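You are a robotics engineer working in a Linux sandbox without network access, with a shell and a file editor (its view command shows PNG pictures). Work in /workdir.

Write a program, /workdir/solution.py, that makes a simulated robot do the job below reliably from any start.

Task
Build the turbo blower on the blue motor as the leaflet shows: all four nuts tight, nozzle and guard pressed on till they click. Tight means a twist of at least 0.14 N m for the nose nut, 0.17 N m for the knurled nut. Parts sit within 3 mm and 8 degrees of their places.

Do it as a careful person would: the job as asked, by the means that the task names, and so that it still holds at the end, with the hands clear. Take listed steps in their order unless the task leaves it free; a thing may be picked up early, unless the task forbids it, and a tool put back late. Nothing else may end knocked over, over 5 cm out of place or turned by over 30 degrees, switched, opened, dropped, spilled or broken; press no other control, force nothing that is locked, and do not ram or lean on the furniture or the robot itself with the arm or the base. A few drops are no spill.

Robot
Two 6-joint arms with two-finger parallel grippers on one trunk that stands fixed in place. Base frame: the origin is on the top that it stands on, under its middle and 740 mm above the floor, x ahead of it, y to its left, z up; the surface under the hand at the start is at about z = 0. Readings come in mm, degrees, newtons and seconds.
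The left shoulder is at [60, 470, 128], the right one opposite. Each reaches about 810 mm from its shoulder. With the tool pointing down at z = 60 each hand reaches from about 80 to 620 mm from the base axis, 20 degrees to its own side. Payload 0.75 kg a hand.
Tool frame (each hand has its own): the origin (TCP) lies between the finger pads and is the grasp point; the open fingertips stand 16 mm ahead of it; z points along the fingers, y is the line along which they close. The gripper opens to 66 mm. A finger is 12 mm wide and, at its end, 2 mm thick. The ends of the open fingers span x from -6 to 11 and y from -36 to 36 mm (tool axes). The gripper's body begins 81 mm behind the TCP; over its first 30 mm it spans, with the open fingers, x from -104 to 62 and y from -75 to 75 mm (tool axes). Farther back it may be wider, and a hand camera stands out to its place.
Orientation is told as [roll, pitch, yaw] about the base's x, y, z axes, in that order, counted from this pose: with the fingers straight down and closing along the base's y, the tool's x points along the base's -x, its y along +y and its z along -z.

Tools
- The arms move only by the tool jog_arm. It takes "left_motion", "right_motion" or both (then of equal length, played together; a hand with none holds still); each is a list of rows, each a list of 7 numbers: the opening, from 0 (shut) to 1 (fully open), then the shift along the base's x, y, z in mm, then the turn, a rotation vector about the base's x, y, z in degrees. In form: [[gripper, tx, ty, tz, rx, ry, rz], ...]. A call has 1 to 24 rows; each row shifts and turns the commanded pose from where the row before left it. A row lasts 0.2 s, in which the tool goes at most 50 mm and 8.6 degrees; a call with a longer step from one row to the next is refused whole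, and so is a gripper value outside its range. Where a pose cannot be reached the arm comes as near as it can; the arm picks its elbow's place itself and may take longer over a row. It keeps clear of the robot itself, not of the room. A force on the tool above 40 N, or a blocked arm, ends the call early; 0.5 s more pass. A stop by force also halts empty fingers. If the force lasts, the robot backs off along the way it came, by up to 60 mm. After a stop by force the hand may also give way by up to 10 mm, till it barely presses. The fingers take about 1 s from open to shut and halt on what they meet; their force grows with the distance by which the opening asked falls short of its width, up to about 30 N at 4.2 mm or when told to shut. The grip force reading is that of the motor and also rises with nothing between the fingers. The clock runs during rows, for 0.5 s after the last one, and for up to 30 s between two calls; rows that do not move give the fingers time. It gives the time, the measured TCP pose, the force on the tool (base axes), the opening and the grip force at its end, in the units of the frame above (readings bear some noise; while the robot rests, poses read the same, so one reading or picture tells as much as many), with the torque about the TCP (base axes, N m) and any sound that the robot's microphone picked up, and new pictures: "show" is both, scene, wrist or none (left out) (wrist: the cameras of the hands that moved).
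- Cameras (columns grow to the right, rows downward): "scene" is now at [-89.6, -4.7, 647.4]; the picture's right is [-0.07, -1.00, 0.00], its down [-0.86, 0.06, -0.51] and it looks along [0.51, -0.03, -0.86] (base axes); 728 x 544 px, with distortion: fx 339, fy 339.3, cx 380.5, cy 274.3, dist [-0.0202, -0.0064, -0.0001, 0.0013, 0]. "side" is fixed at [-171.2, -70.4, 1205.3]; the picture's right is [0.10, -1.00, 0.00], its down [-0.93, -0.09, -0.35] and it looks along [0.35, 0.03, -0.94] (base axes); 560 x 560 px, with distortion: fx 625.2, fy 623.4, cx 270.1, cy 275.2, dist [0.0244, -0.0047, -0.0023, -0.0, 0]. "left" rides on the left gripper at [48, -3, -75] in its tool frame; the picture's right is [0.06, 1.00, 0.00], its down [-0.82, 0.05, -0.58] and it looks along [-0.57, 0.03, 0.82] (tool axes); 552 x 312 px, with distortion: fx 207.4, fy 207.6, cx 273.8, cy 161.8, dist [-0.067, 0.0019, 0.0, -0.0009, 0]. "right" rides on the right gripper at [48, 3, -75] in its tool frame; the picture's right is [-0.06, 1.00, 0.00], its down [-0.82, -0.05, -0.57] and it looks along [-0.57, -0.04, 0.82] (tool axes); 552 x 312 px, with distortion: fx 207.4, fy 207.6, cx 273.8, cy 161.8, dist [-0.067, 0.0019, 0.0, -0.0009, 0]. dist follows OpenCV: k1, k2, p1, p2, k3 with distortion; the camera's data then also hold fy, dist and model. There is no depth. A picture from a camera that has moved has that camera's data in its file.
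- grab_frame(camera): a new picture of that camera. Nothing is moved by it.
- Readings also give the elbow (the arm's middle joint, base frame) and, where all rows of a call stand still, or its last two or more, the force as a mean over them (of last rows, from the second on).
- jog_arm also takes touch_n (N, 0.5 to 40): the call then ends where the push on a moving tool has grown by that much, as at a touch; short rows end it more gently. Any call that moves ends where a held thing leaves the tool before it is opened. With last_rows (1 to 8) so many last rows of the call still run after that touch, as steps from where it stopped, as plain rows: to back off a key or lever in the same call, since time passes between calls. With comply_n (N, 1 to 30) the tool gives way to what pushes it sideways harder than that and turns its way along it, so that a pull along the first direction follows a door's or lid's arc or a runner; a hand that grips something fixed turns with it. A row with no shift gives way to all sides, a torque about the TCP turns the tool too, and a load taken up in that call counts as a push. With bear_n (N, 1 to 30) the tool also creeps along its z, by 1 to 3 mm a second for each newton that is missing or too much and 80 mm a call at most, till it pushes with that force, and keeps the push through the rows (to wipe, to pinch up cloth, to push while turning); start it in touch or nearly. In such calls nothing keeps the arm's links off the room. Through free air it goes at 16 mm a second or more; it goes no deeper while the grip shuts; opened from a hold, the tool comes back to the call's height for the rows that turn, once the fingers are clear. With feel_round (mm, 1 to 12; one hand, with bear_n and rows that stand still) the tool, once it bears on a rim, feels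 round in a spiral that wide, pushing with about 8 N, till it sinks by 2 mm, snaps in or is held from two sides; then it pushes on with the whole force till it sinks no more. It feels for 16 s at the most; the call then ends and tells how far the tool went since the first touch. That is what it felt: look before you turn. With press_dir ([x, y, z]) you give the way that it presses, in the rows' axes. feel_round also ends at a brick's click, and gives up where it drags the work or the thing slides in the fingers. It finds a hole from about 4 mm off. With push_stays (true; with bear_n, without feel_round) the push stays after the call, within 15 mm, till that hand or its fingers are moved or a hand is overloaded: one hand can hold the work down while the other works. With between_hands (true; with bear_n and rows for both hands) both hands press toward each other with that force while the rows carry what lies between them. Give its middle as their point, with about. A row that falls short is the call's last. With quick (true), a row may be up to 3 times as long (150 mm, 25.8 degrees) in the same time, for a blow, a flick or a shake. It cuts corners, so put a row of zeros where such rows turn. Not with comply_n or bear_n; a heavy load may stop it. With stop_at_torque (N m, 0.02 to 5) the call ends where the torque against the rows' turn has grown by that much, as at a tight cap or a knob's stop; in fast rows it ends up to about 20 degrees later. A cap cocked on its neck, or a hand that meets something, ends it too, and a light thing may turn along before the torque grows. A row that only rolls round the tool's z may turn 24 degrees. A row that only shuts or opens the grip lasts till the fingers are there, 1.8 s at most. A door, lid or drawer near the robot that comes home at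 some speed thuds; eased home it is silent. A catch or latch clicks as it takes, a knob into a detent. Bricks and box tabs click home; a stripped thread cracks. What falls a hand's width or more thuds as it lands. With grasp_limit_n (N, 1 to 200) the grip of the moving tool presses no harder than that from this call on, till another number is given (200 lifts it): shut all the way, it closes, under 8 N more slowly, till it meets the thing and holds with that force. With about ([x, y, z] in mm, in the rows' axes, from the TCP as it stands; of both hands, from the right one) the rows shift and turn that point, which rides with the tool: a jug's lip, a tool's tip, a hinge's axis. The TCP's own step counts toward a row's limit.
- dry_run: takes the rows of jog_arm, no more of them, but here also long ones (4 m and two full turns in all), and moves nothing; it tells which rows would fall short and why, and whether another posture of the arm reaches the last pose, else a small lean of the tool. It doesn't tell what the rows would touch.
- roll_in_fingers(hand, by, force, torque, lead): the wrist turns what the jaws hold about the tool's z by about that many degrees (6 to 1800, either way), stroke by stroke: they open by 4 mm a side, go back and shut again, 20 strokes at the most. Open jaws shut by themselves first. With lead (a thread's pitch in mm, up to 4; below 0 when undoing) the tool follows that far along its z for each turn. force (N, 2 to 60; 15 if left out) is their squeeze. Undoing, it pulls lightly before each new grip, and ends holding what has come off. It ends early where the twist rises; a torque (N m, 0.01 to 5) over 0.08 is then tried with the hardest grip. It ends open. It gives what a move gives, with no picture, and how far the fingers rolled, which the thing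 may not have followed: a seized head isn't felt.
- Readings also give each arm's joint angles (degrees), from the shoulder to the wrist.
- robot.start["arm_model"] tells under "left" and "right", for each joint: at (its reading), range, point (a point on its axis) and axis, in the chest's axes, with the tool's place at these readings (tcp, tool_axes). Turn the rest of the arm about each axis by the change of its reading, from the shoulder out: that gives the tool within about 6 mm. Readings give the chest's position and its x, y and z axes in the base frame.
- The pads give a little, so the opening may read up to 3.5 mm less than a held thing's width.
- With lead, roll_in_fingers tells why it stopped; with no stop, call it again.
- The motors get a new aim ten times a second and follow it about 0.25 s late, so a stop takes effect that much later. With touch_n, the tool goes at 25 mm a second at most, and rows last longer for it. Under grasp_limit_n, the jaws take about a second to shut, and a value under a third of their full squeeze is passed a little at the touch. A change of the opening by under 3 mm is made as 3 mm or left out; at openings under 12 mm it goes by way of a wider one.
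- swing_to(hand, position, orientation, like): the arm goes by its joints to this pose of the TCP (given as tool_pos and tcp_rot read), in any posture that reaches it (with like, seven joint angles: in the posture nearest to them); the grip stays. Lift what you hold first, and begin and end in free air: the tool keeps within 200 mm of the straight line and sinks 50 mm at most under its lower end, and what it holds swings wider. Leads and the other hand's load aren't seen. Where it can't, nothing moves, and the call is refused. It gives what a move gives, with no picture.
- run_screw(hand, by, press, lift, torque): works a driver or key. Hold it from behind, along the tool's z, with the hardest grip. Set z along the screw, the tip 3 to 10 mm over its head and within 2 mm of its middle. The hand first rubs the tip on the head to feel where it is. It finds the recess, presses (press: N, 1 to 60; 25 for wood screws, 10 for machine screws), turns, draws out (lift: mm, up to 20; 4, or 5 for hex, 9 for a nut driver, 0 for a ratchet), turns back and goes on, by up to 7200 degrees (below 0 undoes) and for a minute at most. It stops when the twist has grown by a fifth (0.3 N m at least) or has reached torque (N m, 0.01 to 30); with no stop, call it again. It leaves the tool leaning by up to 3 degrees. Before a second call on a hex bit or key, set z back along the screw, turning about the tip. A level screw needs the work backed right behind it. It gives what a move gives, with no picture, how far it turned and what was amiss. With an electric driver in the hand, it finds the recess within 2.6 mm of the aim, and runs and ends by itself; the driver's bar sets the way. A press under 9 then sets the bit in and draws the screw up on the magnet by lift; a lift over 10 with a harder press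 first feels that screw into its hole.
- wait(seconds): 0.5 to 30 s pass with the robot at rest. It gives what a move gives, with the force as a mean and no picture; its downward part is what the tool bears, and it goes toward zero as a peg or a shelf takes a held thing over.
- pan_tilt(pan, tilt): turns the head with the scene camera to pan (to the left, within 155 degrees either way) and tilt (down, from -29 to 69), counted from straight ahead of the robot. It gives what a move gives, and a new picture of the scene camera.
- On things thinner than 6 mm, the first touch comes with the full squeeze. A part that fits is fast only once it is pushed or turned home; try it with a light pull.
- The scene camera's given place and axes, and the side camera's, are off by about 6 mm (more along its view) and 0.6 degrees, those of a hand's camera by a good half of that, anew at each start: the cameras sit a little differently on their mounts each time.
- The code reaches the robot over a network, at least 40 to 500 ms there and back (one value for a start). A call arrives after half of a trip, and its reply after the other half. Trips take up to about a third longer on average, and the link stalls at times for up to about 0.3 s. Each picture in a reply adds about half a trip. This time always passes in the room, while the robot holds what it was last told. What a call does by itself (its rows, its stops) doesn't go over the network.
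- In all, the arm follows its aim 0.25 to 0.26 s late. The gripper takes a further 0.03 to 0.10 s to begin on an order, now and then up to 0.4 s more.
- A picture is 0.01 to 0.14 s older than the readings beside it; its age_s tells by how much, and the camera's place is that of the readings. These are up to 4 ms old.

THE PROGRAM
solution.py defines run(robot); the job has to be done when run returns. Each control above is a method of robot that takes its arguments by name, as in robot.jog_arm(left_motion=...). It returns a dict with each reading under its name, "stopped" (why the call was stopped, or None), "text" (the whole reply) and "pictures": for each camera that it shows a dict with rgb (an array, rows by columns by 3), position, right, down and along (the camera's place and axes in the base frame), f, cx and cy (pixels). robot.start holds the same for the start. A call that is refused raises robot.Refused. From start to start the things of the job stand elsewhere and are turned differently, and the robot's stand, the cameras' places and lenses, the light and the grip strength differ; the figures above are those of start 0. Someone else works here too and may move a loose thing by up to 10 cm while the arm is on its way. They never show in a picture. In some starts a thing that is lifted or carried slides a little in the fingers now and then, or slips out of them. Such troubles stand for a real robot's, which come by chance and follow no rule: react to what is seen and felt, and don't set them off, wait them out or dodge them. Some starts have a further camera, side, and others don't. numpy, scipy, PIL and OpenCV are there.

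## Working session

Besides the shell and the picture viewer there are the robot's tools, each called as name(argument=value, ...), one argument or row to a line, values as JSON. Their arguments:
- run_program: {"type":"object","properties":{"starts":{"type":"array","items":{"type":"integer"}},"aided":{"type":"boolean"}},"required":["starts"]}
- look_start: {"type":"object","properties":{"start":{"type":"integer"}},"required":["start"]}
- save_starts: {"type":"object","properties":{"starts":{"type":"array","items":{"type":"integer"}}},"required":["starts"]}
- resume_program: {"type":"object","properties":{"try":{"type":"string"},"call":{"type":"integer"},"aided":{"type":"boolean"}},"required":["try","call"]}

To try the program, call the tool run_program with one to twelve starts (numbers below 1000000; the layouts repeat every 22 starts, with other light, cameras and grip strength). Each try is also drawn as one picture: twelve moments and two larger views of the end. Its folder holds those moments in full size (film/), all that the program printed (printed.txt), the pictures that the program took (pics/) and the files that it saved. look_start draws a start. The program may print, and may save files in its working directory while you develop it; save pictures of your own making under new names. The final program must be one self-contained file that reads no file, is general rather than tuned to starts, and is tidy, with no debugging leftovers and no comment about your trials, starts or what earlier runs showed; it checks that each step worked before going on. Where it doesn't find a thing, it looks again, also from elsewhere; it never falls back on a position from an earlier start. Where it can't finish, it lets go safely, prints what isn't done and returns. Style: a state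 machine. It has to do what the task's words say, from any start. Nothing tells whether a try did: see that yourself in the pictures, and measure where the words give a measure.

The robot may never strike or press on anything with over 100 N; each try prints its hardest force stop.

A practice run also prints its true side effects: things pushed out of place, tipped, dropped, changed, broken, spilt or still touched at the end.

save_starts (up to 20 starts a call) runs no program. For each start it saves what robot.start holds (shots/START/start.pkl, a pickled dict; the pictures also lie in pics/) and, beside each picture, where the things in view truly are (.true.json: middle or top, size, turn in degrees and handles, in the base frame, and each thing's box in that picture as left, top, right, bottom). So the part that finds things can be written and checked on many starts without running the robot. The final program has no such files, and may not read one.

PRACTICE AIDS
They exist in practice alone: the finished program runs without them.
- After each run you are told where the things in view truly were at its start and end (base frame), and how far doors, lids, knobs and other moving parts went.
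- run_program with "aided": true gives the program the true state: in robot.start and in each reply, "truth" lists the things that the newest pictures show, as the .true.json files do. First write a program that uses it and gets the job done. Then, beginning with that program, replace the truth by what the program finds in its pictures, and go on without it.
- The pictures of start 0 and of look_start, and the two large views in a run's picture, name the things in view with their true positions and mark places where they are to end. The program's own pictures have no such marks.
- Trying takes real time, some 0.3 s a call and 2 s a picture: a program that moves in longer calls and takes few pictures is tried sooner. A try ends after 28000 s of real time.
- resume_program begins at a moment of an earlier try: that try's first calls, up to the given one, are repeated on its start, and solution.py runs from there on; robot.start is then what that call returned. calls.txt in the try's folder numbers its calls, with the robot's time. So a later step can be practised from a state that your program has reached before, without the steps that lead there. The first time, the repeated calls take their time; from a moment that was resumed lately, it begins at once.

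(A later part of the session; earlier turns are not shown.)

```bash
        old = min(alike, key=lambda old: norm(old.middle - new.middle), default=None)
        if old and norm(old.middle - new.middle) < max(doubt_of(old) + doubt_of(new), 1.4 * new.kind.radius):
            unmatched.remove(old)
            if new.clarity > 0.8 * old.clarity or norm(old.middle - new.middle) > doubt_of(new):
                renew(view, paint, old, new)
        elif new.clarity > 0.05:
            fresh.append(new)
    room.loose = [thing for thing in room.loose if thing not in unmatched or not vanished(view, paint, thing)]
    for new in fresh:
        larger = [hull for old in room.loose if old.kind.radius > new.kind.radius + 3 and
                  (LIKENESS[old.kind.paint][new.kind.paint] >= 0.5 or {old.kind.paint, new.kind.paint} <= set(GREYS))
                  for hull in old.hulls]
        twin = any(old.kind.paint is new.kind.paint and norm(old.middle - new.middle) < 14 for old in room.loose)
        if not twin and view.shows(view.pixels(new.middle), view.cover(larger, int(8 * view.scale(new.middle)), 0 * view.covered)):
            room.loose.append(new)
    return paint


def lookout(arms, room, points, worths, reaches, without=None):
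    """The arm and the tool's pose from which a hand's camera sees the most of these points, by their worth."""
    points = points[np.random.default_rng(0).choice(len(points), 100, p=worths / worths.sum())]
    solids, choices = room.solids(without), [Choice()]
    for arm in arms:
        tools = looking_at(arm, room.solids(), np.tile(points, (20, 1)), reaches, 1.5, 28)[:160]
        if len(tools):
            cameras, lens = tools @ arm.mount, arm.first_view
            local = placed(np.linalg.inv(cameras), points)
            seen = lens.shows(lens.lens(local)) & (local[..., 2] > 40) & (norm(local) < 1.3 * reaches[1])
            seen = seen * np.clip(sight_gaps(solids, points, cameras[:, None, :3, 3]) / 6, 0, 1)
            costs = arm.strain(tools) / 20 + (tilt_of(tools) / 200) ** 2 - seen.mean(1)
            choices.append(Choice(costs.min(), arm, tools[costs.argmin()]))
    if min(choices).arm is None:
        raise Blocked("no hand can look there")
    return min(choices)
'''
open('/workdir/src/j_find.py','w').write(s)
s=open('/workdir/src/k_look.py').read()
a=s.index('def examine')
s=s[:a]+'''def examine(view, paint, thing, covered):
    """Of all that a thing may be, and all the ways it may lie, the kind and the fit that a close picture bears out best."""
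    pixel, reach = view.pixels(thing.middle), int(doubt_of(thing) * view.scale(thing.middle))
    score, frame = best_cover(view, paint, thing.kind, thing.pose, reach)
    guesses = [(score * (1 if thing.kind is VANE else 1.08), thing.kind, frame)]
    for kind in (BEARING, KNURLED_NUT) if thing.kind.paint is Paint.BRASS else (thing.kind,):
        for rest in kind.rests:
            score, frame = covers(view, paint, kind, rest, pixel, reach, thing.level)[0]
            guesses.append((score, kind, frame))
            if kind is VANE:
                middle = shift(*carry(frame, kind.middle))
                score, frame = best_cover(view, paint, kind, middle @ pose(rz(180)) @ inv(middle) @ frame, 6)
                guesses.append((score, kind, frame))
    most = max(score for score, _, _ in guesses)
    fits = [(score / most if most > 9 else 0, kind, sharpen(view, kind, frame, 3, covered)) for score, kind, frame in guesses]
    return max(fits, key=lambda entry: entry[0] + entry[2].share)[1:]


def fit_displaced(view, kind, guess, axes, tight, loose, covered):
    """Fit a part that should be within the tight deviations (along and about these axes) but may be within the loose."""
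    spread = spread_about(axes, guess, tight)
    near = fit_shape(view, kind.shape, guess, spread, (5, 4, 3, 2, 1.5, 1.5), covered)
    spread = spread_about(axes, guess, loose)
    steps = np.random.default_rng(0).uniform(-1.6, 1.6, (1500, 6)) * loose
    frames = np.tile(np.eye(4), (len(steps), 1, 1))
    frames[:, :3, :3], frames[:, :3, 3] = Rotation.from_rotvec(steps[:, 3:], degrees=True).as_matrix(), steps[:, :3]
    frames = axes @ frames @ inv(axes) @ guess
    edges = kind.shape.edges(carry(inv(guess), view.pose[:3, 3]))
    scores = edge_scores(view, edges[::len(edges.points) // 70 + 1], frames, covered)
    far = max((fit_shape(view, kind.shape, guess, spread, (5, 4, 3, 2, 1.5, 1.5), covered, start)
               for start in (near.pose, *frames[np.argsort(-scores)[:2]])), key=lambda fit: fit.share)
    best = far if far.share > near.share + 0.15 else near
    best.both = near, far
    return best


def in_hand(view, kind, hold):
    """Fit a part that the fingers hold; they hide nothing of what lies between them."""
    guess = view.tool @ hold
    between = view.cover([carry(guess, kind.hulls[0])], 3, onto=0 * view.covered)
    return fit_displaced(view, kind, guess, view.tool @ shift(3, 0, 14), np.array([1, 0.5, 0.5, 0.7, 0.7, 2]),
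                         np.array([3, 0.6, 3.5, 1.2, 8, 3]), view.covered & ~between)


def on_motor(view, kind, seat):
    """Fit a part that was left in its seat."""
    loose = (3, 1.5, 3, 4, 6, 5) if kind is VANE else (0.7, 0.7, 5, 1, 1, 1)
    return fit_displaced(view, kind, seat, seat, np.array([0.6, 0.6, 0.5, 0.6, 0.6, 1]), np.array(loose), view.covered)
'''
open('/workdir/src/k_look.py','w').write(s)
EOF
cat > src/m_build.py <<'EOF'
# ---------------------------------------------------------------- the job

State = enum.Enum("State", "SURVEY CALIBRATE NEXT SEARCH APPROACH GRASP CARRY SET_DOWN INSERT TIGHTEN PRESS RELEASE CHECK "
                           "RECOVER GIVE_UP FINISH DONE")
PARKED = {side: pose(DOWN, (290, shoulder[1], 290)) for side, shoulder in SHOULDERS.items()}
HEAD_POSES = ((0, 59), (15, 54), (-15, 54), (0, 66))
FINGERTIPS = np.array([3, 0, 14.0])
STROKE_END, PITCH = 160.0, 1.1
MOST_SETBACKS, MOST_TURNS = 8, 90  # for one step: mishaps, and turns of the state machine


class Builder:
    """The state machine; each state is the method of its name and returns the next state."""

    def __init__(self, robot):
        self.robot = robot
        self.arms = [Arm(robot, side) for side in SHOULDERS]
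        self.room = Room()
        self.head_error = np.zeros(3)
        self.state = State.SURVEY
        self.steps, self.filled, self.refuted = list(STEPS), [], []
        self.arm = self.thing = self.choice = self.hold = None
        self.width = self.gripped = 0.0
        self.setbacks = self.turns = 0
        self.trouble = self.lost_at = None

    def run(self):
        while self.state is not State.DONE:
            self.state = self.advance()

    def advance(self):
        self.turns += 1
        if self.turns == MOST_TURNS and self.steps:
            self.trouble = "it does not get on"
            return State.GIVE_UP
        try:
            return getattr(self, self.state.name.lower())()
        except (Halted, Blocked, self.robot.Refused) as trouble:
            self.setbacks += 1
            self.trouble = str(trouble)
            if self.state is State.FINISH:
                return State.FINISH if self.setbacks < MOST_SETBACKS + 4 else State.DONE
            if self.state is State.GIVE_UP:
                return State.FINISH
            return State.RECOVER if self.setbacks < MOST_SETBACKS and self.room.leaflet is not None else State.GIVE_UP

    # ------------------------------------------------------------ what the states share

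    @property
    def step(self):
        return self.steps[0]

    def planner(self, thing):
        seats = [seat for seat in self.step.seats if not any(seat is taken for taken in self.filled)]
        return Planner(self.arms, self.room, self.step, seats, thing)

    def go(self, arm, tool, opening=None, margin=22.0, look=False):
        """Bring a hand to a pose through free air, the other one out of its way first."""
        for other in self.arms:
            if other is not arm and tool is not PARKED[arm.side]:
                self.park(other)
        if not arm.aim_known:
            arm.fix_aim()
        load = self.thing if self.hold is not None and arm is self.arm else None
        balls = hand_balls(max(arm.width, opening or 0))
        if load:
            balls = np.concatenate([balls, load_balls(load.kind, self.hold)])
        pace = 18 if load and load.kind is CASING else 40
        path = route(arm, self.room.solids(without=load), arm.solve(tool), balls, margin, pace)
        arm.trim, arm.opening = np.zeros(6), arm.opening if opening is None else opening
        return arm.follow(path, rest=2, look=look)

    def park(self, arm):
        if remoteness(arm.tool, PARKED[arm.side]) > 60:
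            self.go(arm, PARKED[arm.side], FULL_OPENING)

    def head_view(self):
        view = View(self.robot.grab_frame(camera="scene")["pictures"]["scene"])
        view.pose = shift(*self.head_error) @ view.pose
        view.covered = view.cover([hull for arm in self.arms for hull in arm.hulls])
        return view

    def candidates(self):
        """The loose things that are the next part, or else those that may turn out to be it."""
        kind = self.step.kind
        things = [thing for thing in self.room.loose if all(norm(thing.middle - spot) > 15 for spot in self.refuted)]
        return ([thing for thing in things if thing.kind is kind] or
                [thing for thing in things if thing.kind.paint is kind.paint is Paint.BRASS and thing.clarity < 1.2])

    def height(self):
        """How far the held part is above its seat."""
        return (self.arm.tool @ self.hold)[2, 3] - self.choice.part[2, 3]

    def check_hold(self, view):
        """See how the part sits in the fingers now; return how far it has moved there."""
        if self.arm.width < 0.5 * self.gripped:
            raise Halted("the %s has left the fingers" % self.thing.kind.name)
        before, self.hold = self.hold, inv(view.tool) @ in_hand(view, self.thing.kind, self.hold).pose
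        return remoteness(self.hold, before)

    # ------------------------------------------------------------ getting to know the bench

    def survey(self):
        """With the hands out of the picture, find the motor, the leaflet and the rack."""
        for arm in self.arms:
            arm.fix_aim()
            arm.follow(spaced(arm, [arm.joints, arm.solve(PARKED[arm.side])], 40)[1:], rest=2)
        for pan, tilt in HEAD_POSES:
            view = View(self.robot.pan_tilt(pan=pan, tilt=tilt)["pictures"]["scene"])
            plate = find_plate(view, shift(310, 0, PLATE_HEIGHT), 170)
            self.room.motor = shift(*view.on_level(view.pixels(plate.pose[:3, 3]), PLATE_HEIGHT)[0])
            if plate.share > 0.7 and furnish(self.room, view):
                take_stock(self.room, view)
                return State.CALIBRATE
        self.room.leaflet = None
        raise Blocked("the motor, the rack or the leaflet is not in sight")

    def calibrate(self):
        """Look at the plate from many postures, which tells each arm's errors and shows what lies round the motor."""
        calibration, pictures = Calibration(self.arms, self.room), []
        for arm in self.arms:
            arm.offsets, arm.mount, views = np.zeros(6), arm.nominal_mount, []
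            for tool in calibration.viewpoints(arm, 11):
                views.append(self.go(arm, tool, margin=40, look=True))
                pictures.append((arm, arm.reply))
                calibration.add_plate(arm, views[-1])
            calibration.add_fingers(arm, views)
            if calibration.count(arm) < 6:
                raise Blocked("the %s camera does not make out the motor" % arm.side)
        self.park(self.arms[-1])
        view = self.head_view()
        self.head_error = (self.room.motor - find_plate(view, self.room.motor, 24, (-10, 0, 10)).pose)[:3, 3]
        view.pose = shift(*self.head_error) @ view.pose
        furnish(self.room, view)
        self.room.loose = []
        for view in [view] + [arm.view(reply) for arm, reply in pictures]:
            take_stock(self.room, view)
        self.calibrated = True
        return State.NEXT

    def next(self):
        if not self.steps:
            return State.FINISH
        take_stock(self.room, self.head_view())
        things = self.candidates()
        if not things:
            return State.SEARCH
        self.thing = min(things, key=lambda thing: self.planner(thing).take().cost + 2 * (thing.clarity < 0.25))
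        return State.APPROACH

    def search(self):
        """Look for the next part from the head, then with the hands' cameras, first where the head cannot see."""
        for arm in self.arms:
            self.park(arm)
        view = self.head_view()
        take_stock(self.room, view)
        places = grid_of(600, 20) + (0, 0, 10)
        places = places[(places[:, 0] > -60) & (distances(self.room.solids(), places).min(1) > 4)]
        worths = np.where(sight_gaps(self.room.solids(), places, view.pose[:3, 3]) < 8, 30.0, 1.0)
        if self.lost_at is not None:
            worths *= 1 + 30 * np.exp(-(norm((places - self.lost_at)[:, :2]) / 130) ** 2)
        for _ in range(14):
            if self.candidates():
                return State.NEXT
            spot = lookout(self.arms, self.room, places, worths, (150, 250))
            view = self.go(spot.arm, spot.tool, FULL_OPENING, look=True)
            take_stock(self.room, view)
            if self.lost_at is not None:
                take_stock(self.room, view, PLATE_HEIGHT)
            clear = sight_gaps(self.room.solids(), places, view.pose[:3, 3]) > 5
            worths[clear & view.shows(view.pixels(places)) & (np.abs(view.scale(places) - 2.6) < 2)] *= 0.03
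        self.refuted = []
        self.setbacks += 2
        raise Blocked("the %s is not to be found" % self.step.kind.name)

    # ------------------------------------------------------------ taking a part

    def inspect(self, view):
        """Tell from a close picture what the chosen thing is and just how it lies."""
        thing = self.thing
        paint = take_stock(self.room, view, thing.level)
        if not view.shows(view.pixels(thing.middle)):
            return False
        kind, fit = examine(view, paint, thing, view.covered if thing.level else view.cover(self.room.screens()))
        if fit.share < 0.42 or fit.seen < 0.45:
            return False
        thing.kind, thing.pose, thing.clarity = kind, fit.pose, max(view.scale(thing.middle), 1.2)
        if thing not in self.room.loose:
            self.room.loose.append(thing)
        return True

    def approach(self):
        """Bring a hand before the part and look at it; plan anew if it lies otherwise than was thought."""
        thing = self.thing
        choice = self.planner(thing).take()
        seen = False
        if choice.arm:
            self.arm = choice.arm
            seen = self.inspect(self.go(choice.arm, choice.tool @ shift(z=-BACK_OFF), opening_for(choice.width), look=True))
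        if not seen and thing in self.room.loose:
            points = np.concatenate(thing.hulls)
            spot = lookout([choice.arm] if choice.arm else self.arms, self.room, points, np.ones(len(points)),
                           np.array([100, 150]) + 1.5 * thing.kind.radius, thing)
            seen = self.inspect(self.go(spot.arm, spot.tool, FULL_OPENING, look=True))
            if not seen and thing in self.room.loose:
                self.room.loose.remove(thing)
                self.refuted.append(thing.middle)
        if not seen or thing.kind is not self.step.kind:
            return State.NEXT
        self.choice = self.planner(thing).take()
        if not self.choice.arm:
            raise Blocked("the %s cannot be gripped where it lies" % thing.kind.name)
        if choice.arm is not self.choice.arm or remoteness(self.choice.tool, choice.tool) > 16:
            return State.APPROACH
        outside = self.choice.tool @ shift(z=-BACK_OFF)
        if remoteness(outside, self.arm.aimed) > 16 or self.arm.opening != opening_for(self.choice.width):
            self.go(self.arm, outside, opening_for(self.choice.width))
        return State.GRASP

    def grasp(self):
        arm, choice, thing, kind = self.arm, self.choice, self.thing, self.thing.kind
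        thing.failed_grips.append(choice.tool)
        near = shift(z=-(kind.height - kind.tips + 6))
        view = arm.slide(choice.tool @ near, look=True, rest=2)
        fit = sharpen(view, kind, choice.part, 2, view.covered if thing.level else view.cover(self.room.screens()))
        if fit.seen > 0.45 and fit.share < 0.25:
            raise Halted("the %s is no longer there" % kind.name)
        if fit.seen > 0.6 and fit.share > 0.5:
            change = shift(*(carry(fit.pose, kind.middle) - carry(choice.part, kind.middle)) * (1, 1, 0))
            choice.tool, choice.part = change @ choice.tool, change @ choice.part
        arm.settle(choice.tool @ near, FINGERTIPS, 1.8, 4)
        arm.slide(choice.tool, 6)
        arm.settle(choice.tool, FINGERTIPS, 1.5, 1.5)
        arm.grip(0, 14 if kind is BEARING else 200)
        if abs(arm.width - choice.width + 1) > 4:
            raise Halted("the fingers have not closed on the %s" % kind.name)
        self.hold, self.width, self.gripped = inv(arm.tool) @ choice.part, choice.width, arm.width
        self.hold[1, 3] -= carry(self.hold, (kind.tips + 2) * UP)[1]
        lifted = shift(z=5) @ arm.aimed
        arm.slide(lifted, 3, rest=0)
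        self.check_hold(arm.slide(lifted @ shift(z=5 - BACK_OFF), 8, look=True))
        thing.level, thing.failed_grips = 0.0, []
        return State.CARRY

    def carry(self):
        """Bring the part over its seat, or over a free spot from which it can be taken in a better way."""
        choice = self.planner(self.thing).put(self.arm, self.hold, self.width)
        if not choice.arm:
            raise Blocked("there is no place for the %s" % self.thing.kind.name)
        self.choice = choice
        outside = shift(z=18) @ choice.part if choice.seat is None else choice.part @ self.step.lead_in
        if self.check_hold(self.go(self.arm, shift(z=7) @ outside @ inv(self.hold), look=True)) > 6:
            return State.CARRY
        choice.tool = choice.part @ inv(self.hold)
        return State.SET_DOWN if choice.seat is None else State.INSERT

    def set_down(self):
        arm, choice = self.arm, self.choice
        foot = self.hold[:3, 3]
        arm.slide(shift(z=4) @ choice.tool, 8)
        arm.settle(shift(z=4) @ choice.tool, foot, 2.0, 1.0)
        arm.slide(shift(z=-1.5) @ choice.tool, 2)
        arm.grip(opening_for(self.width))
        self.thing.pose = shift(*(carry(arm.tool, foot) - choice.part[:3, 3]) * (1, 1, 0)) @ choice.part
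        self.thing.moves += 1
        self.hold = None
        arm.slide(arm.aimed @ shift(z=-BACK_OFF), 8)
        return State.APPROACH

    # ------------------------------------------------------------ fitting it

    def insert(self):
        arm, step, choice = self.arm, self.step, self.choice
        lead_in = choice.part @ step.lead_in @ inv(self.hold)
        arm.snapped = False
        arm.slide(lead_in, 5)
        arm.settle(lead_in, self.hold[:3, 3], 1.0 if step.kind is VANE else 0.7, 3.5)
        if step.kind is VANE:
            for back, tilt, height in ((8, 7, 1), (-2, 7, 0), (-1, 0, -3), (3, 0, -3), (-2, 0, -3), (0, 0, -3)):
                view = arm.slide(choice.part @ tipped(back, tilt, height) @ inv(self.hold), 2.5, look=back == 0)
            self.check_hold(view)
            return State.RELEASE
        self.lower(step.entry - 7, 2, step.entry - 2.5)
        if step.twist_needed:
            return State.TIGHTEN
        if step.clicks:
            return State.PRESS
        self.lower(step.lowest - 3, 5, step.lowest + 2.5)
        return State.RELEASE

    def lower(self, aim, pace, enough):
        """Lower the part toward a height over its seat; if it stays higher than enough, feel for the way in."""
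        arm = self.arm
        self.check_hold(arm.slide(shift(z=aim) @ self.choice.tool, pace, look=True))
        if self.height() > enough:
            self.check_hold(arm.send([arm.row()] * 3, look=True, bear_n=4, feel_round=3, press_dir=[0, 0, -1]))
            if self.height() > enough:
                raise Halted("the %s does not go in" % self.thing.kind.name)
            self.choice.tool = shift(z=-self.height()) @ arm.tool

    def regrip(self, height):
        """Let go of a nut that is this high over its seat, wind the wrist back and take the nut again."""
        arm, kind = self.arm, self.thing.kind
        pads = np.array([1.0, 0, 14])
        arm.grip(kind.width + 9)
        arm.roll(-STROKE_END - arm.rolled)
        tool = pose(self.choice.tool[:3, :3])
        tool = tool @ pose(rz(bearing_of((inv(tool) @ arm.tool)[:, 0])))
        tool = shift(*carry(self.choice.part, (height + kind.tips + 2) * UP) - carry(tool, pads)) @ tool
        arm.settle(tool, pads, 1.6, 2.2, tries=4)
        arm.relax()
        arm.grip(0)
        if arm.width < 0.6 * kind.width:
            raise Halted("the %s is not on its thread" % kind.name)

    def tighten(self):
        """Run a nut down by long strokes of the wrist, then turn it by short ones till the fingers slip on it."""
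        arm = self.arm
        height, seated, proofs = min(self.height(), self.step.entry), False, 0
        self.hold = None
        for _ in range(20):
            self.regrip(height)
            before = arm.rolled
            try:
                if seated:
                    twists = []
                    for _ in range(3):
                        arm.roll(15, 8)
                        twists.append(arm.twist)
                    seated = np.median(twists) >= self.step.twist_needed
                    proofs += seated
                else:
                    arm.roll(STROKE_END - arm.rolled, stop_at_torque=0.1)
            except Halted as stop:
                seated = "torque" in str(stop)
            if proofs == 2:
                return State.RELEASE
            height = max(height - PITCH * (arm.rolled - before) / 360, 0)
        raise Halted("the %s does not get tight" % self.thing.kind.name)

    def press(self):
        """Push a part home till it snaps: the guard by its knob, the nozzle with the fingers wedged in its mouth."""
        arm, seat = self.arm, self.choice.part
        if self.thing.kind is NOZZLE and not arm.snapped:
            arm.grip(FULL_OPENING)
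            self.hold = None
            tool = pose(arm.tool[:3, :3])
            tool = shift(*carry(seat, (NOZZLE.height - 2) * UP) - carry(tool, (2, 0, 16))) @ tool
            arm.slide(shift(z=14) @ tool, 6)
            arm.grip(40)
            arm.slide(tool, 4)
            arm.settle(tool, np.array([2, 0, 16]), 1.5, 3)
        for force in (8, 14, 19, 23, 26, 28, 30, 30):
            if not arm.snapped:
                with contextlib.suppress(Halted):
                    arm.send([arm.row()] * 8, bear_n=force, press_dir=[0, 0, -1])
        return State.RELEASE

    def release(self):
        arm, step = self.arm, self.step
        self.hold = None
        if arm.opening == 0:
            arm.grip(min(self.width + 8, FULL_OPENING))
        top = self.choice.part[2, 3] + max(step.kind.height, step.entry) + 14
        arm.slide(shift(z=max(top - carry(arm.aimed, FINGERTIPS)[2], 10)) @ arm.aimed, 8, rest=0)
        return State.CHECK

    def check(self):
        """See that the part sits where it belongs."""
        step, thing, seat = self.step, self.thing, self.choice.part
        fit = on_motor(self.arm.look(), step.kind, seat)
        thing.pose = seat
        self.room.loose.remove(thing)
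        self.room.built.append(thing)
        self.filled.append(self.choice.seat)
        self.steps.pop(0)
        self.setbacks = self.turns = 0
        self.refuted, self.lost_at, self.thing = [], None, None
        return State.NEXT

    # ------------------------------------------------------------ mishaps, and the end

    def recover(self):
        """Draw back from whatever went wrong, with the part if it is still in the fingers."""
        if not self.calibrated:
            return State.CALIBRATE
        arm = self.arm
        if arm is None or self.thing is None:
            return State.NEXT
        arm.fix_aim()
        if self.hold is not None:
            arm.grip(0)
            if arm.width < 0.5 * self.gripped:
                self.lost_at, self.hold = (arm.tool @ self.hold)[:3, 3], None
                self.room.loose.remove(self.thing)
        elif arm.opening == 0:
            arm.grip(opening_for(self.thing.kind.width))
        tips = carry(arm.tool, FINGERTIPS)
        if norm((tips - self.room.motor[:3, 3])[:2]) < PLATE_RADIUS and tips[2] > PLATE_HEIGHT:
            clear = self.room.motor[2, 3] + self.step.seats[0][2, 3] + self.step.entry + self.step.kind.height + 12
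            arm.slide(shift(z=max(clear - tips[2], 5)) @ arm.aimed, 5)
        elif tips[2] < 60:
            arm.slide(arm.aimed @ shift(z=-40), 6)
        return State.NEXT if self.hold is None else State.CARRY

    def give_up(self):
        """Put down what is held, and say what is left to do."""
        left = collections.Counter(step.kind.name for step in self.steps)
        print("Not finished (%s). Not fitted: %s." % (self.trouble, ", ".join("%d %s" % (n, name) for name, n in left.items())))
        self.steps, step = [], self.step
        if self.hold is not None:
            self.choice = Planner(self.arms, self.room, step, step.seats, self.thing).onto_bench(self.arm, self.hold, self.width)
            if self.choice.arm:
                self.go(self.arm, shift(z=25) @ self.choice.tool)
                self.set_down()
        return State.FINISH

    def finish(self):
        if self.room.leaflet is not None:
            for arm in self.arms:
                self.park(arm)
        return State.DONE


def run(robot):
    Builder(robot).run()
EOF
sed -i 's/^import copy/import collections\nimport contextlib\nimport copy/' src/a_geom.py
sed -i 's/        self.trouble = self.lost_at = None/        self.trouble = self.lost_at = None\n        self.calibrated = False/' src/m_build.py
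sed -i 's/thing.clarity, thing.stats = view.scale(thing.middle) \* looks.shown \*\* 2, .*/thing.clarity = view.scale(thing.middle) * looks.shown ** 2/' src/j_find.py
sed -i 's/d.clarity,d.stats,/d.clarity,(0,),/' det1.py
cat > devexp.py <<'EOF'
class Dev(Builder):
    def stop(s): return len(s.steps)<=CFG.get('until',-1) or s.state.name in CFG.get('stop','').split(',')
EOF
cat > devtail.py <<'EOF'
import pickle, traceback, io, os, time
np.set_printoptions(precision=1,suppress=True,linewidth=200)
_G=globals()
def _named():
    d={}
    for k,v in list(_G.items()):
        if isinstance(v,type) and v.__module__==_G.get('__name__') or isinstance(v,Kind): d[id(v)]=('g',k)
    for i,s in enumerate(STEPS):
        d.setdefault(id(s),('s',i))
        for j,x in enumerate(s.seats): d.setdefault(id(x),('seat',(i,j)))
    for s in State: d[id(s)]=('e',s.name)
    return d
class _P(pickle.Pickler):
    def persistent_id(s,o):
        if o is s.robot: return ('r',0)
        if isinstance(o,np.ndarray) and o.ndim==3 and o.size>1e5: return ('none',0)
        return s.names.get(id(o))
class _U(pickle.Unpickler):
    def persistent_load(s,p):
        return {'g':lambda:_G[p[1]],'s':lambda:STEPS[p[1]],'seat':lambda:STEPS[p[1][0]].seats[p[1][1]],'e':lambda:State[p[1]],'r':lambda:s.robot,'none':lambda:None}[p[0]]()
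def dump_state(b,f):
    import gzip
    with gzip.open(f,'wb',1) as h: p=_P(h); p.robot=b.robot; p.names=_named(); p.dump({k:v for k,v in b.__dict__.items() if not callable(v) or k=='robot'})
def load_state(b,f):
    import gzip
    with gzip.open(f,'rb') as h: u=_U(h); u.robot=b.robot; b.__dict__.update(u.load())
LOG=None
_view_init=View.__init__
def _vi(s,p): _view_init(s,p); s.pic={k:v for k,v in p.items() if k!='rgb'}
View.__init__=_vi
def _true(kind,at,gate=60):
    T=[x for x in LOG.truth if TRUE_NAMES.get(x['name']) is kind and norm(np.array(x['centre'][:2])-at[:2])<gate]
    if not T: return ''
    x=min(T,key=lambda x:norm(np.array(x['centre'])-at)); return 'TRUE c%s z%s yaw %.0f tilt %.0f'%(np.array(x['centre']),np.array(x['foot_top_z']),x['yaw'],x['tilt'])
_depth=[0]
def _logged_fit(name):
    f=_G[name]
    def g(view,*a,**k):
        _depth[0]+=1
        try: r=f(view,*a,**k)
        finally: _depth[0]-=1
        if _depth[0] or not LOG: return r
        if name=='examine': kind,fit=r; ref=a[1].pose
        else: kind,fit=a[0],r; ref=view.tool@a[1] if name=='in_hand' else a[1]
        LOG.note('fit',fn=name,kind=kind.name,pic=view.pic,cam=view.pose,tool=getattr(view,'tool',None),pose=fit.pose,share=fit.share,count=fit.count,ref=ref,covered=np.packbits(view.covered),truth=LOG.truth,both=[(x.pose,x.share) for x in getattr(fit,'both',())])
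        both=getattr(fit,'both',None); mid=carry(fit.pose,kind.middle)
        print('   %s %s share %.2f n %d seen %.2f'%(name,kind.name,fit.share,fit.count,fit.seen),untwist(inv(ref)@fit.pose),'near %.2f far %.2f %s'%(both[0].share,both[1].share,untwist(inv(ref)@both[1].pose)) if both else '','at',mid,_true(kind,mid))
        return r
    _G[name]=g
for _n in ('sharpen','in_hand','examine','on_motor'): _logged_fit(_n)
_stock=take_stock
def take_stock(room,view,level=0.0):
    before=list(room.loose); r=_stock(room,view,level); sh=lambda t:'%s%s%s'%(t.kind.name.split()[-1],'' if t.upright else '~',t.middle[:2].round().astype(int))
    d=['+'+sh(t) for t in room.loose if t not in before]+['-'+sh(t) for t in before if t not in room.loose]
    if d: print('   stock',view.pic.get('file'),*d)
    return r
_send=Arm.send
def _s(arm,rows,look=False,**o):
    try: return _send(arm,rows,look,**o)
    finally:
        b=BUILDER; extra=''
        if b.hold is not None and b.arm is arm and b.choice is not None and b.state.name not in('GRASP',): extra='rel %s'%untwist(inv(b.choice.part)@arm.tool@b.hold)
        elif b.state.name=='GRASP': extra='rel %s'%untwist(inv(b.choice.tool)@arm.tool)
        elif b.state.name in('TIGHTEN','PRESS'): extra='tips %s tw %.2f rolled %.0f'%(carry(inv(b.choice.part)@arm.tool,(1,0,14)),arm.twist,arm.rolled)
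        else: extra='at %s'%arm.tool[:3,3].round()
        r=arm.reply
        print('     #%d %s rows %d w %.1f gf %.0f F %s %s %s %s'%(LOG.n,arm.side[0],len(rows),arm.width,r[arm.side+'_grip_force'],np.round(r[arm.side+'_contact_force']),extra,o or '',(r['stopped'] or '').replace('; the commanded pose is now the measured one','')[:150]),r.get('heard') or '',r.get('the %s tool went since the first touch'%arm.side,''))
Arm.send=_s
def run(robot):
    global LOG,BUILDER
    import sys
    out=sys.stdout; sys.stdout=open('trace.txt','w',buffering=1)
    LOG=robot=Logged(robot); b=BUILDER=Dev.__new__(Dev); troubles=[]
    if CFG.get('ckpt'):
        b.robot=robot; load_state(b,CFG['ckpt']); robot.n=CFG['call']
        for a in b.arms: a.read(robot.start)
    else: b.__init__(robot)
    try:
        while b.state is not State.DONE:
            dump_state(b,'ck_%04d_%s.pkl'%(robot.n,b.state.name))
            print('#%d %s %s left %d cpu %.0f'%(robot.n,b.state.name,b.step.kind.name if b.steps else '',len(b.steps),time.process_time()))
            if b.stop(): break
            n=b.setbacks; b.state=b.one() if hasattr(b,'one') else b.advance()
            if b.setbacks>n: print('!!',b.trouble); troubles.append('#%d %s'%(robot.n,b.trouble[:40]))
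    except Exception:
        traceback.print_exc(file=sys.stdout); traceback.print_exc(limit=-2,file=out)
    sys.stdout=out; print('end',b.state.name,'left',len(b.steps),'built',len(b.room.built),'calls',robot.n,troubles[:5],len(troubles))
EOF
python - <<'EOF'
s=open('/workdir/devlog.py').read()
s=s.replace("s.start=robot.start;","s.truth=[]; s.start=robot.start;").replace("        d=dict(r); P={}","        if r.get('pictures'): s.truth=r.get('truth',[])\n        d=dict(r); P={}")
open('/workdir/devlog.py','w').write(s)
EOF
python build.py until=14 && python -c "
exec(open('solution.py').read())"; cat tr.py
```

```text
import sys,re
from u import rundir
# tr.py run [states whose calls are shown] [from] [to]
show=sys.argv[2].split(',') if len(sys.argv)>2 else []; lo=int(sys.argv[3]) if len(sys.argv)>3 else 0; hi=int(sys.argv[4]) if len(sys.argv)>4 else 1e9
st='';n=0
for l in open(rundir(sys.argv[1])+'/trace.txt'):
    l=l.rstrip()
    m=re.match(r'\s*#(\d+)',l)
    if m: n=int(m.group(1))
    if l.startswith('#'): st=l.split()[1]
    if not lo<=n<=hi: continue
    if l.startswith('#') and not(st in show or 'all' in show or st in('APPROACH','SEARCH','RECOVER')): continue
    if l.startswith('     #') and not(st in show or 'all' in show): continue
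    print(re.sub(r' +',' ',l).replace('[ ','[').replace(' ]',']'))
```

run_program(
  starts=[0,3],
  aided=true,
)

```text
start 0: the program ran to its end; ended at 413 s after 146 calls; force stops 0; side effects: none; picture: runs/024_start0/film.png
truly, at the start (base frame, mm): foil bearing middle [425.0, 78.0, 11.0], turned -8.0 degrees; thrust collar middle [321.0, 387.0, 8.0], turned 58.0 degrees; small impeller middle [230.0, 233.0, 23.0], turned 158.0 degrees; spacer sleeve middle [196.0, -67.0, 8.0], turned -18.0 degrees; diffuser vane middle [303.0, 62.0, 12.0], turned 120.0 degrees; diffuser vane middle [298.0, 180.0, 12.0], turned 89.0 degrees; diffuser vane middle [221.0, 117.0, 12.0], turned 32.0 degrees; diffuser vane middle [358.0, 457.0, 12.0], turned 52.0 degrees; diffuser vane middle [317.0, 266.0, 12.0], turned 115.0 degrees; diffuser vane middle [288.0, 119.0, 12.0], turned 63.0 degrees; diffuser vane middle [429.0, 279.0, 12.0], turned -137.0 degrees; scroll casing middle [380.0, -275.0, 35.0], turned 177.0 degrees; nose nut middle [131.0, 197.0, 10.0], turned -84.0 degrees; knurled nut middle [223.0, -298.0, 9.0], turned -41.0 degrees; knurled nut middle [262.0, -202.0, 9.0], turned -178.0 degrees; knurled nut middle [108.0, -344.0, 9.0], turned 106.0 degrees
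truly, at the end (base frame, mm): foil bearing middle [320.0, -50.0, 63.0], turned -79.0 degrees; thrust collar middle [320.0, -50.0, 81.0], turned -161.0 degrees; small impeller middle [230.0, 233.0, 23.0], turned 158.0 degrees; spacer sleeve middle [196.0, -67.0, 8.0], turned -18.0 degrees; diffuser vane middle [303.0, 62.0, 12.0], turned 120.0 degrees; diffuser vane middle [298.0, -3.0, 88.0], turned 175.0 degrees; diffuser vane middle [221.0, 117.0, 12.0], turned 32.0 degrees; diffuser vane middle [358.0, 457.0, 12.0], turned 52.0 degrees; diffuser vane middle [317.0, 266.0, 12.0], turned 115.0 degrees; diffuser vane middle [270.0, -38.0, 88.0], turned -133.0 degrees; scroll casing middle [380.0, -275.0, 35.0], turned 177.0 degrees; nose nut middle [131.0, 197.0, 10.0], turned -84.0 degrees; knurled nut middle [223.0, -298.0, 9.0], turned -41.0 degrees; knurled nut middle [262.0, -202.0, 9.0], turned -178.0 degrees; knurled nut middle [108.0, -344.0, 9.0], turned 106.0 degrees; inlet nozzle middle [254.0, -452.0, 18.0], turned -56.0 degrees
end NEXT left 14 built 4 calls 146 ['#75 the thrust collar does not go in'] 1

start 3: the program ran to its end; ended at 316 s after 127 calls; force stops 0; side effects: none; picture: runs/024_start3/film.png
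truly, at the start (base frame, mm): foil bearing middle [188.0, 126.0, 11.0], turned 126.0 degrees; thrust collar middle [169.0, 212.0, 8.0], turned 92.0 degrees; small impeller middle [360.0, 534.0, 23.0], turned 176.0 degrees; spacer sleeve middle [170.0, 327.0, 8.0], turned 165.0 degrees; diffuser vane middle [208.0, 285.0, 12.0], turned 66.0 degrees; diffuser vane middle [310.0, 276.0, 12.0], turned 116.0 degrees; diffuser vane middle [347.0, 229.0, 12.0], turned -140.0 degrees; diffuser vane middle [393.0, 170.0, 12.0], turned -2.0 degrees; diffuser vane middle [446.0, 341.0, 12.0], turned 87.0 degrees; diffuser vane middle [298.0, 443.0, 12.0], turned 29.0 degrees; diffuser vane middle [318.0, 160.0, 12.0], turned 55.0 degrees; scroll casing middle [446.0, -204.0, 35.0], turned -172.0 degrees; nose nut middle [146.0, 3.0, 10.0], turned -176.0 degrees; knurled nut middle [300.0, -153.0, 9.0], turned -33.0 degrees; knurled nut middle [64.0, -148.0, 9.0], turned 1.0 degrees; knurled nut middle [180.0, -179.0, 9.0], turned 163.0 degrees
truly, at the end (base frame, mm): foil bearing middle [320.0, 50.0, 59.0], turned 126.0 degrees; thrust collar middle [320.0, 50.0, 78.0], turned 142.0 degrees; small impeller middle [360.0, 534.0, 23.0], turned 176.0 degrees; spacer sleeve middle [170.0, 327.0, 8.0], turned 165.0 degrees; diffuser vane middle [208.0, 285.0, 12.0], turned 66.0 degrees; diffuser vane middle [310.0, 276.0, 12.0], turned 116.0 degrees; diffuser vane middle [347.0, 229.0, 12.0], turned -140.0 degrees; diffuser vane middle [393.0, 170.0, 12.0], turned -2.0 degrees; diffuser vane middle [295.0, 97.0, 92.0], turned 175.0 degrees; diffuser vane middle [371.0, 61.0, 88.0], turned 72.0 degrees; diffuser vane middle [318.0, 160.0, 12.0], turned 55.0 degrees; scroll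 casing middle [446.0, -204.0, 35.0], turned -172.0 degrees; nose nut middle [146.0, 3.0, 10.0], turned -176.0 degrees; knurled nut middle [300.0, -153.0, 9.0], turned -33.0 degrees; knurled nut middle [64.0, -148.0, 9.0], turned 1.0 degrees; knurled nut middle [180.0, -179.0, 9.0], turned 163.0 degrees
end NEXT left 14 built 4 calls 127 ['#60 stopped in row 5 (left hand): the held t'] 1
```

```bash
cd /workdir && ls && wc -l src/*
```

```text
an1.py
an2.py
an3.py
ba5.pkl
build.py
cal1.py
cal2.py
cal8.pkl
cal8r.pkl
col1.py
col2.py
cv0.py
det1.pkl
det1.py
det2.py
det3.py
det4.py
det5.py
det6.py
devexp.py
devlog.py
devtail.py
devtruth.py
ds.py
dv.py
ef.py
exp.py
exp1.py
exp2.py
fing.py
fits.py
fp.pkl
kin.py
m1.py
m2.py
m6.pkl
mount8.pkl
o1.txt
o2.txt
pics
pics.py
plantest.py
runs
shots
simple.py
solution.py
src
srv.py
start0
t.py
t2.py
tr.py
u.py
v
    98 src/a_geom.py
   217 src/b_vision.py
   108 src/c_shapes.py
   112 src/d_parts.py
   240 src/e_arm.py
   153 src/f_room.py
   132 src/g_cal.py
   222 src/h_plan.py
   225 src/j_find.py
    66 src/k_look.py
   427 src/m_build.py
  2000 total
```

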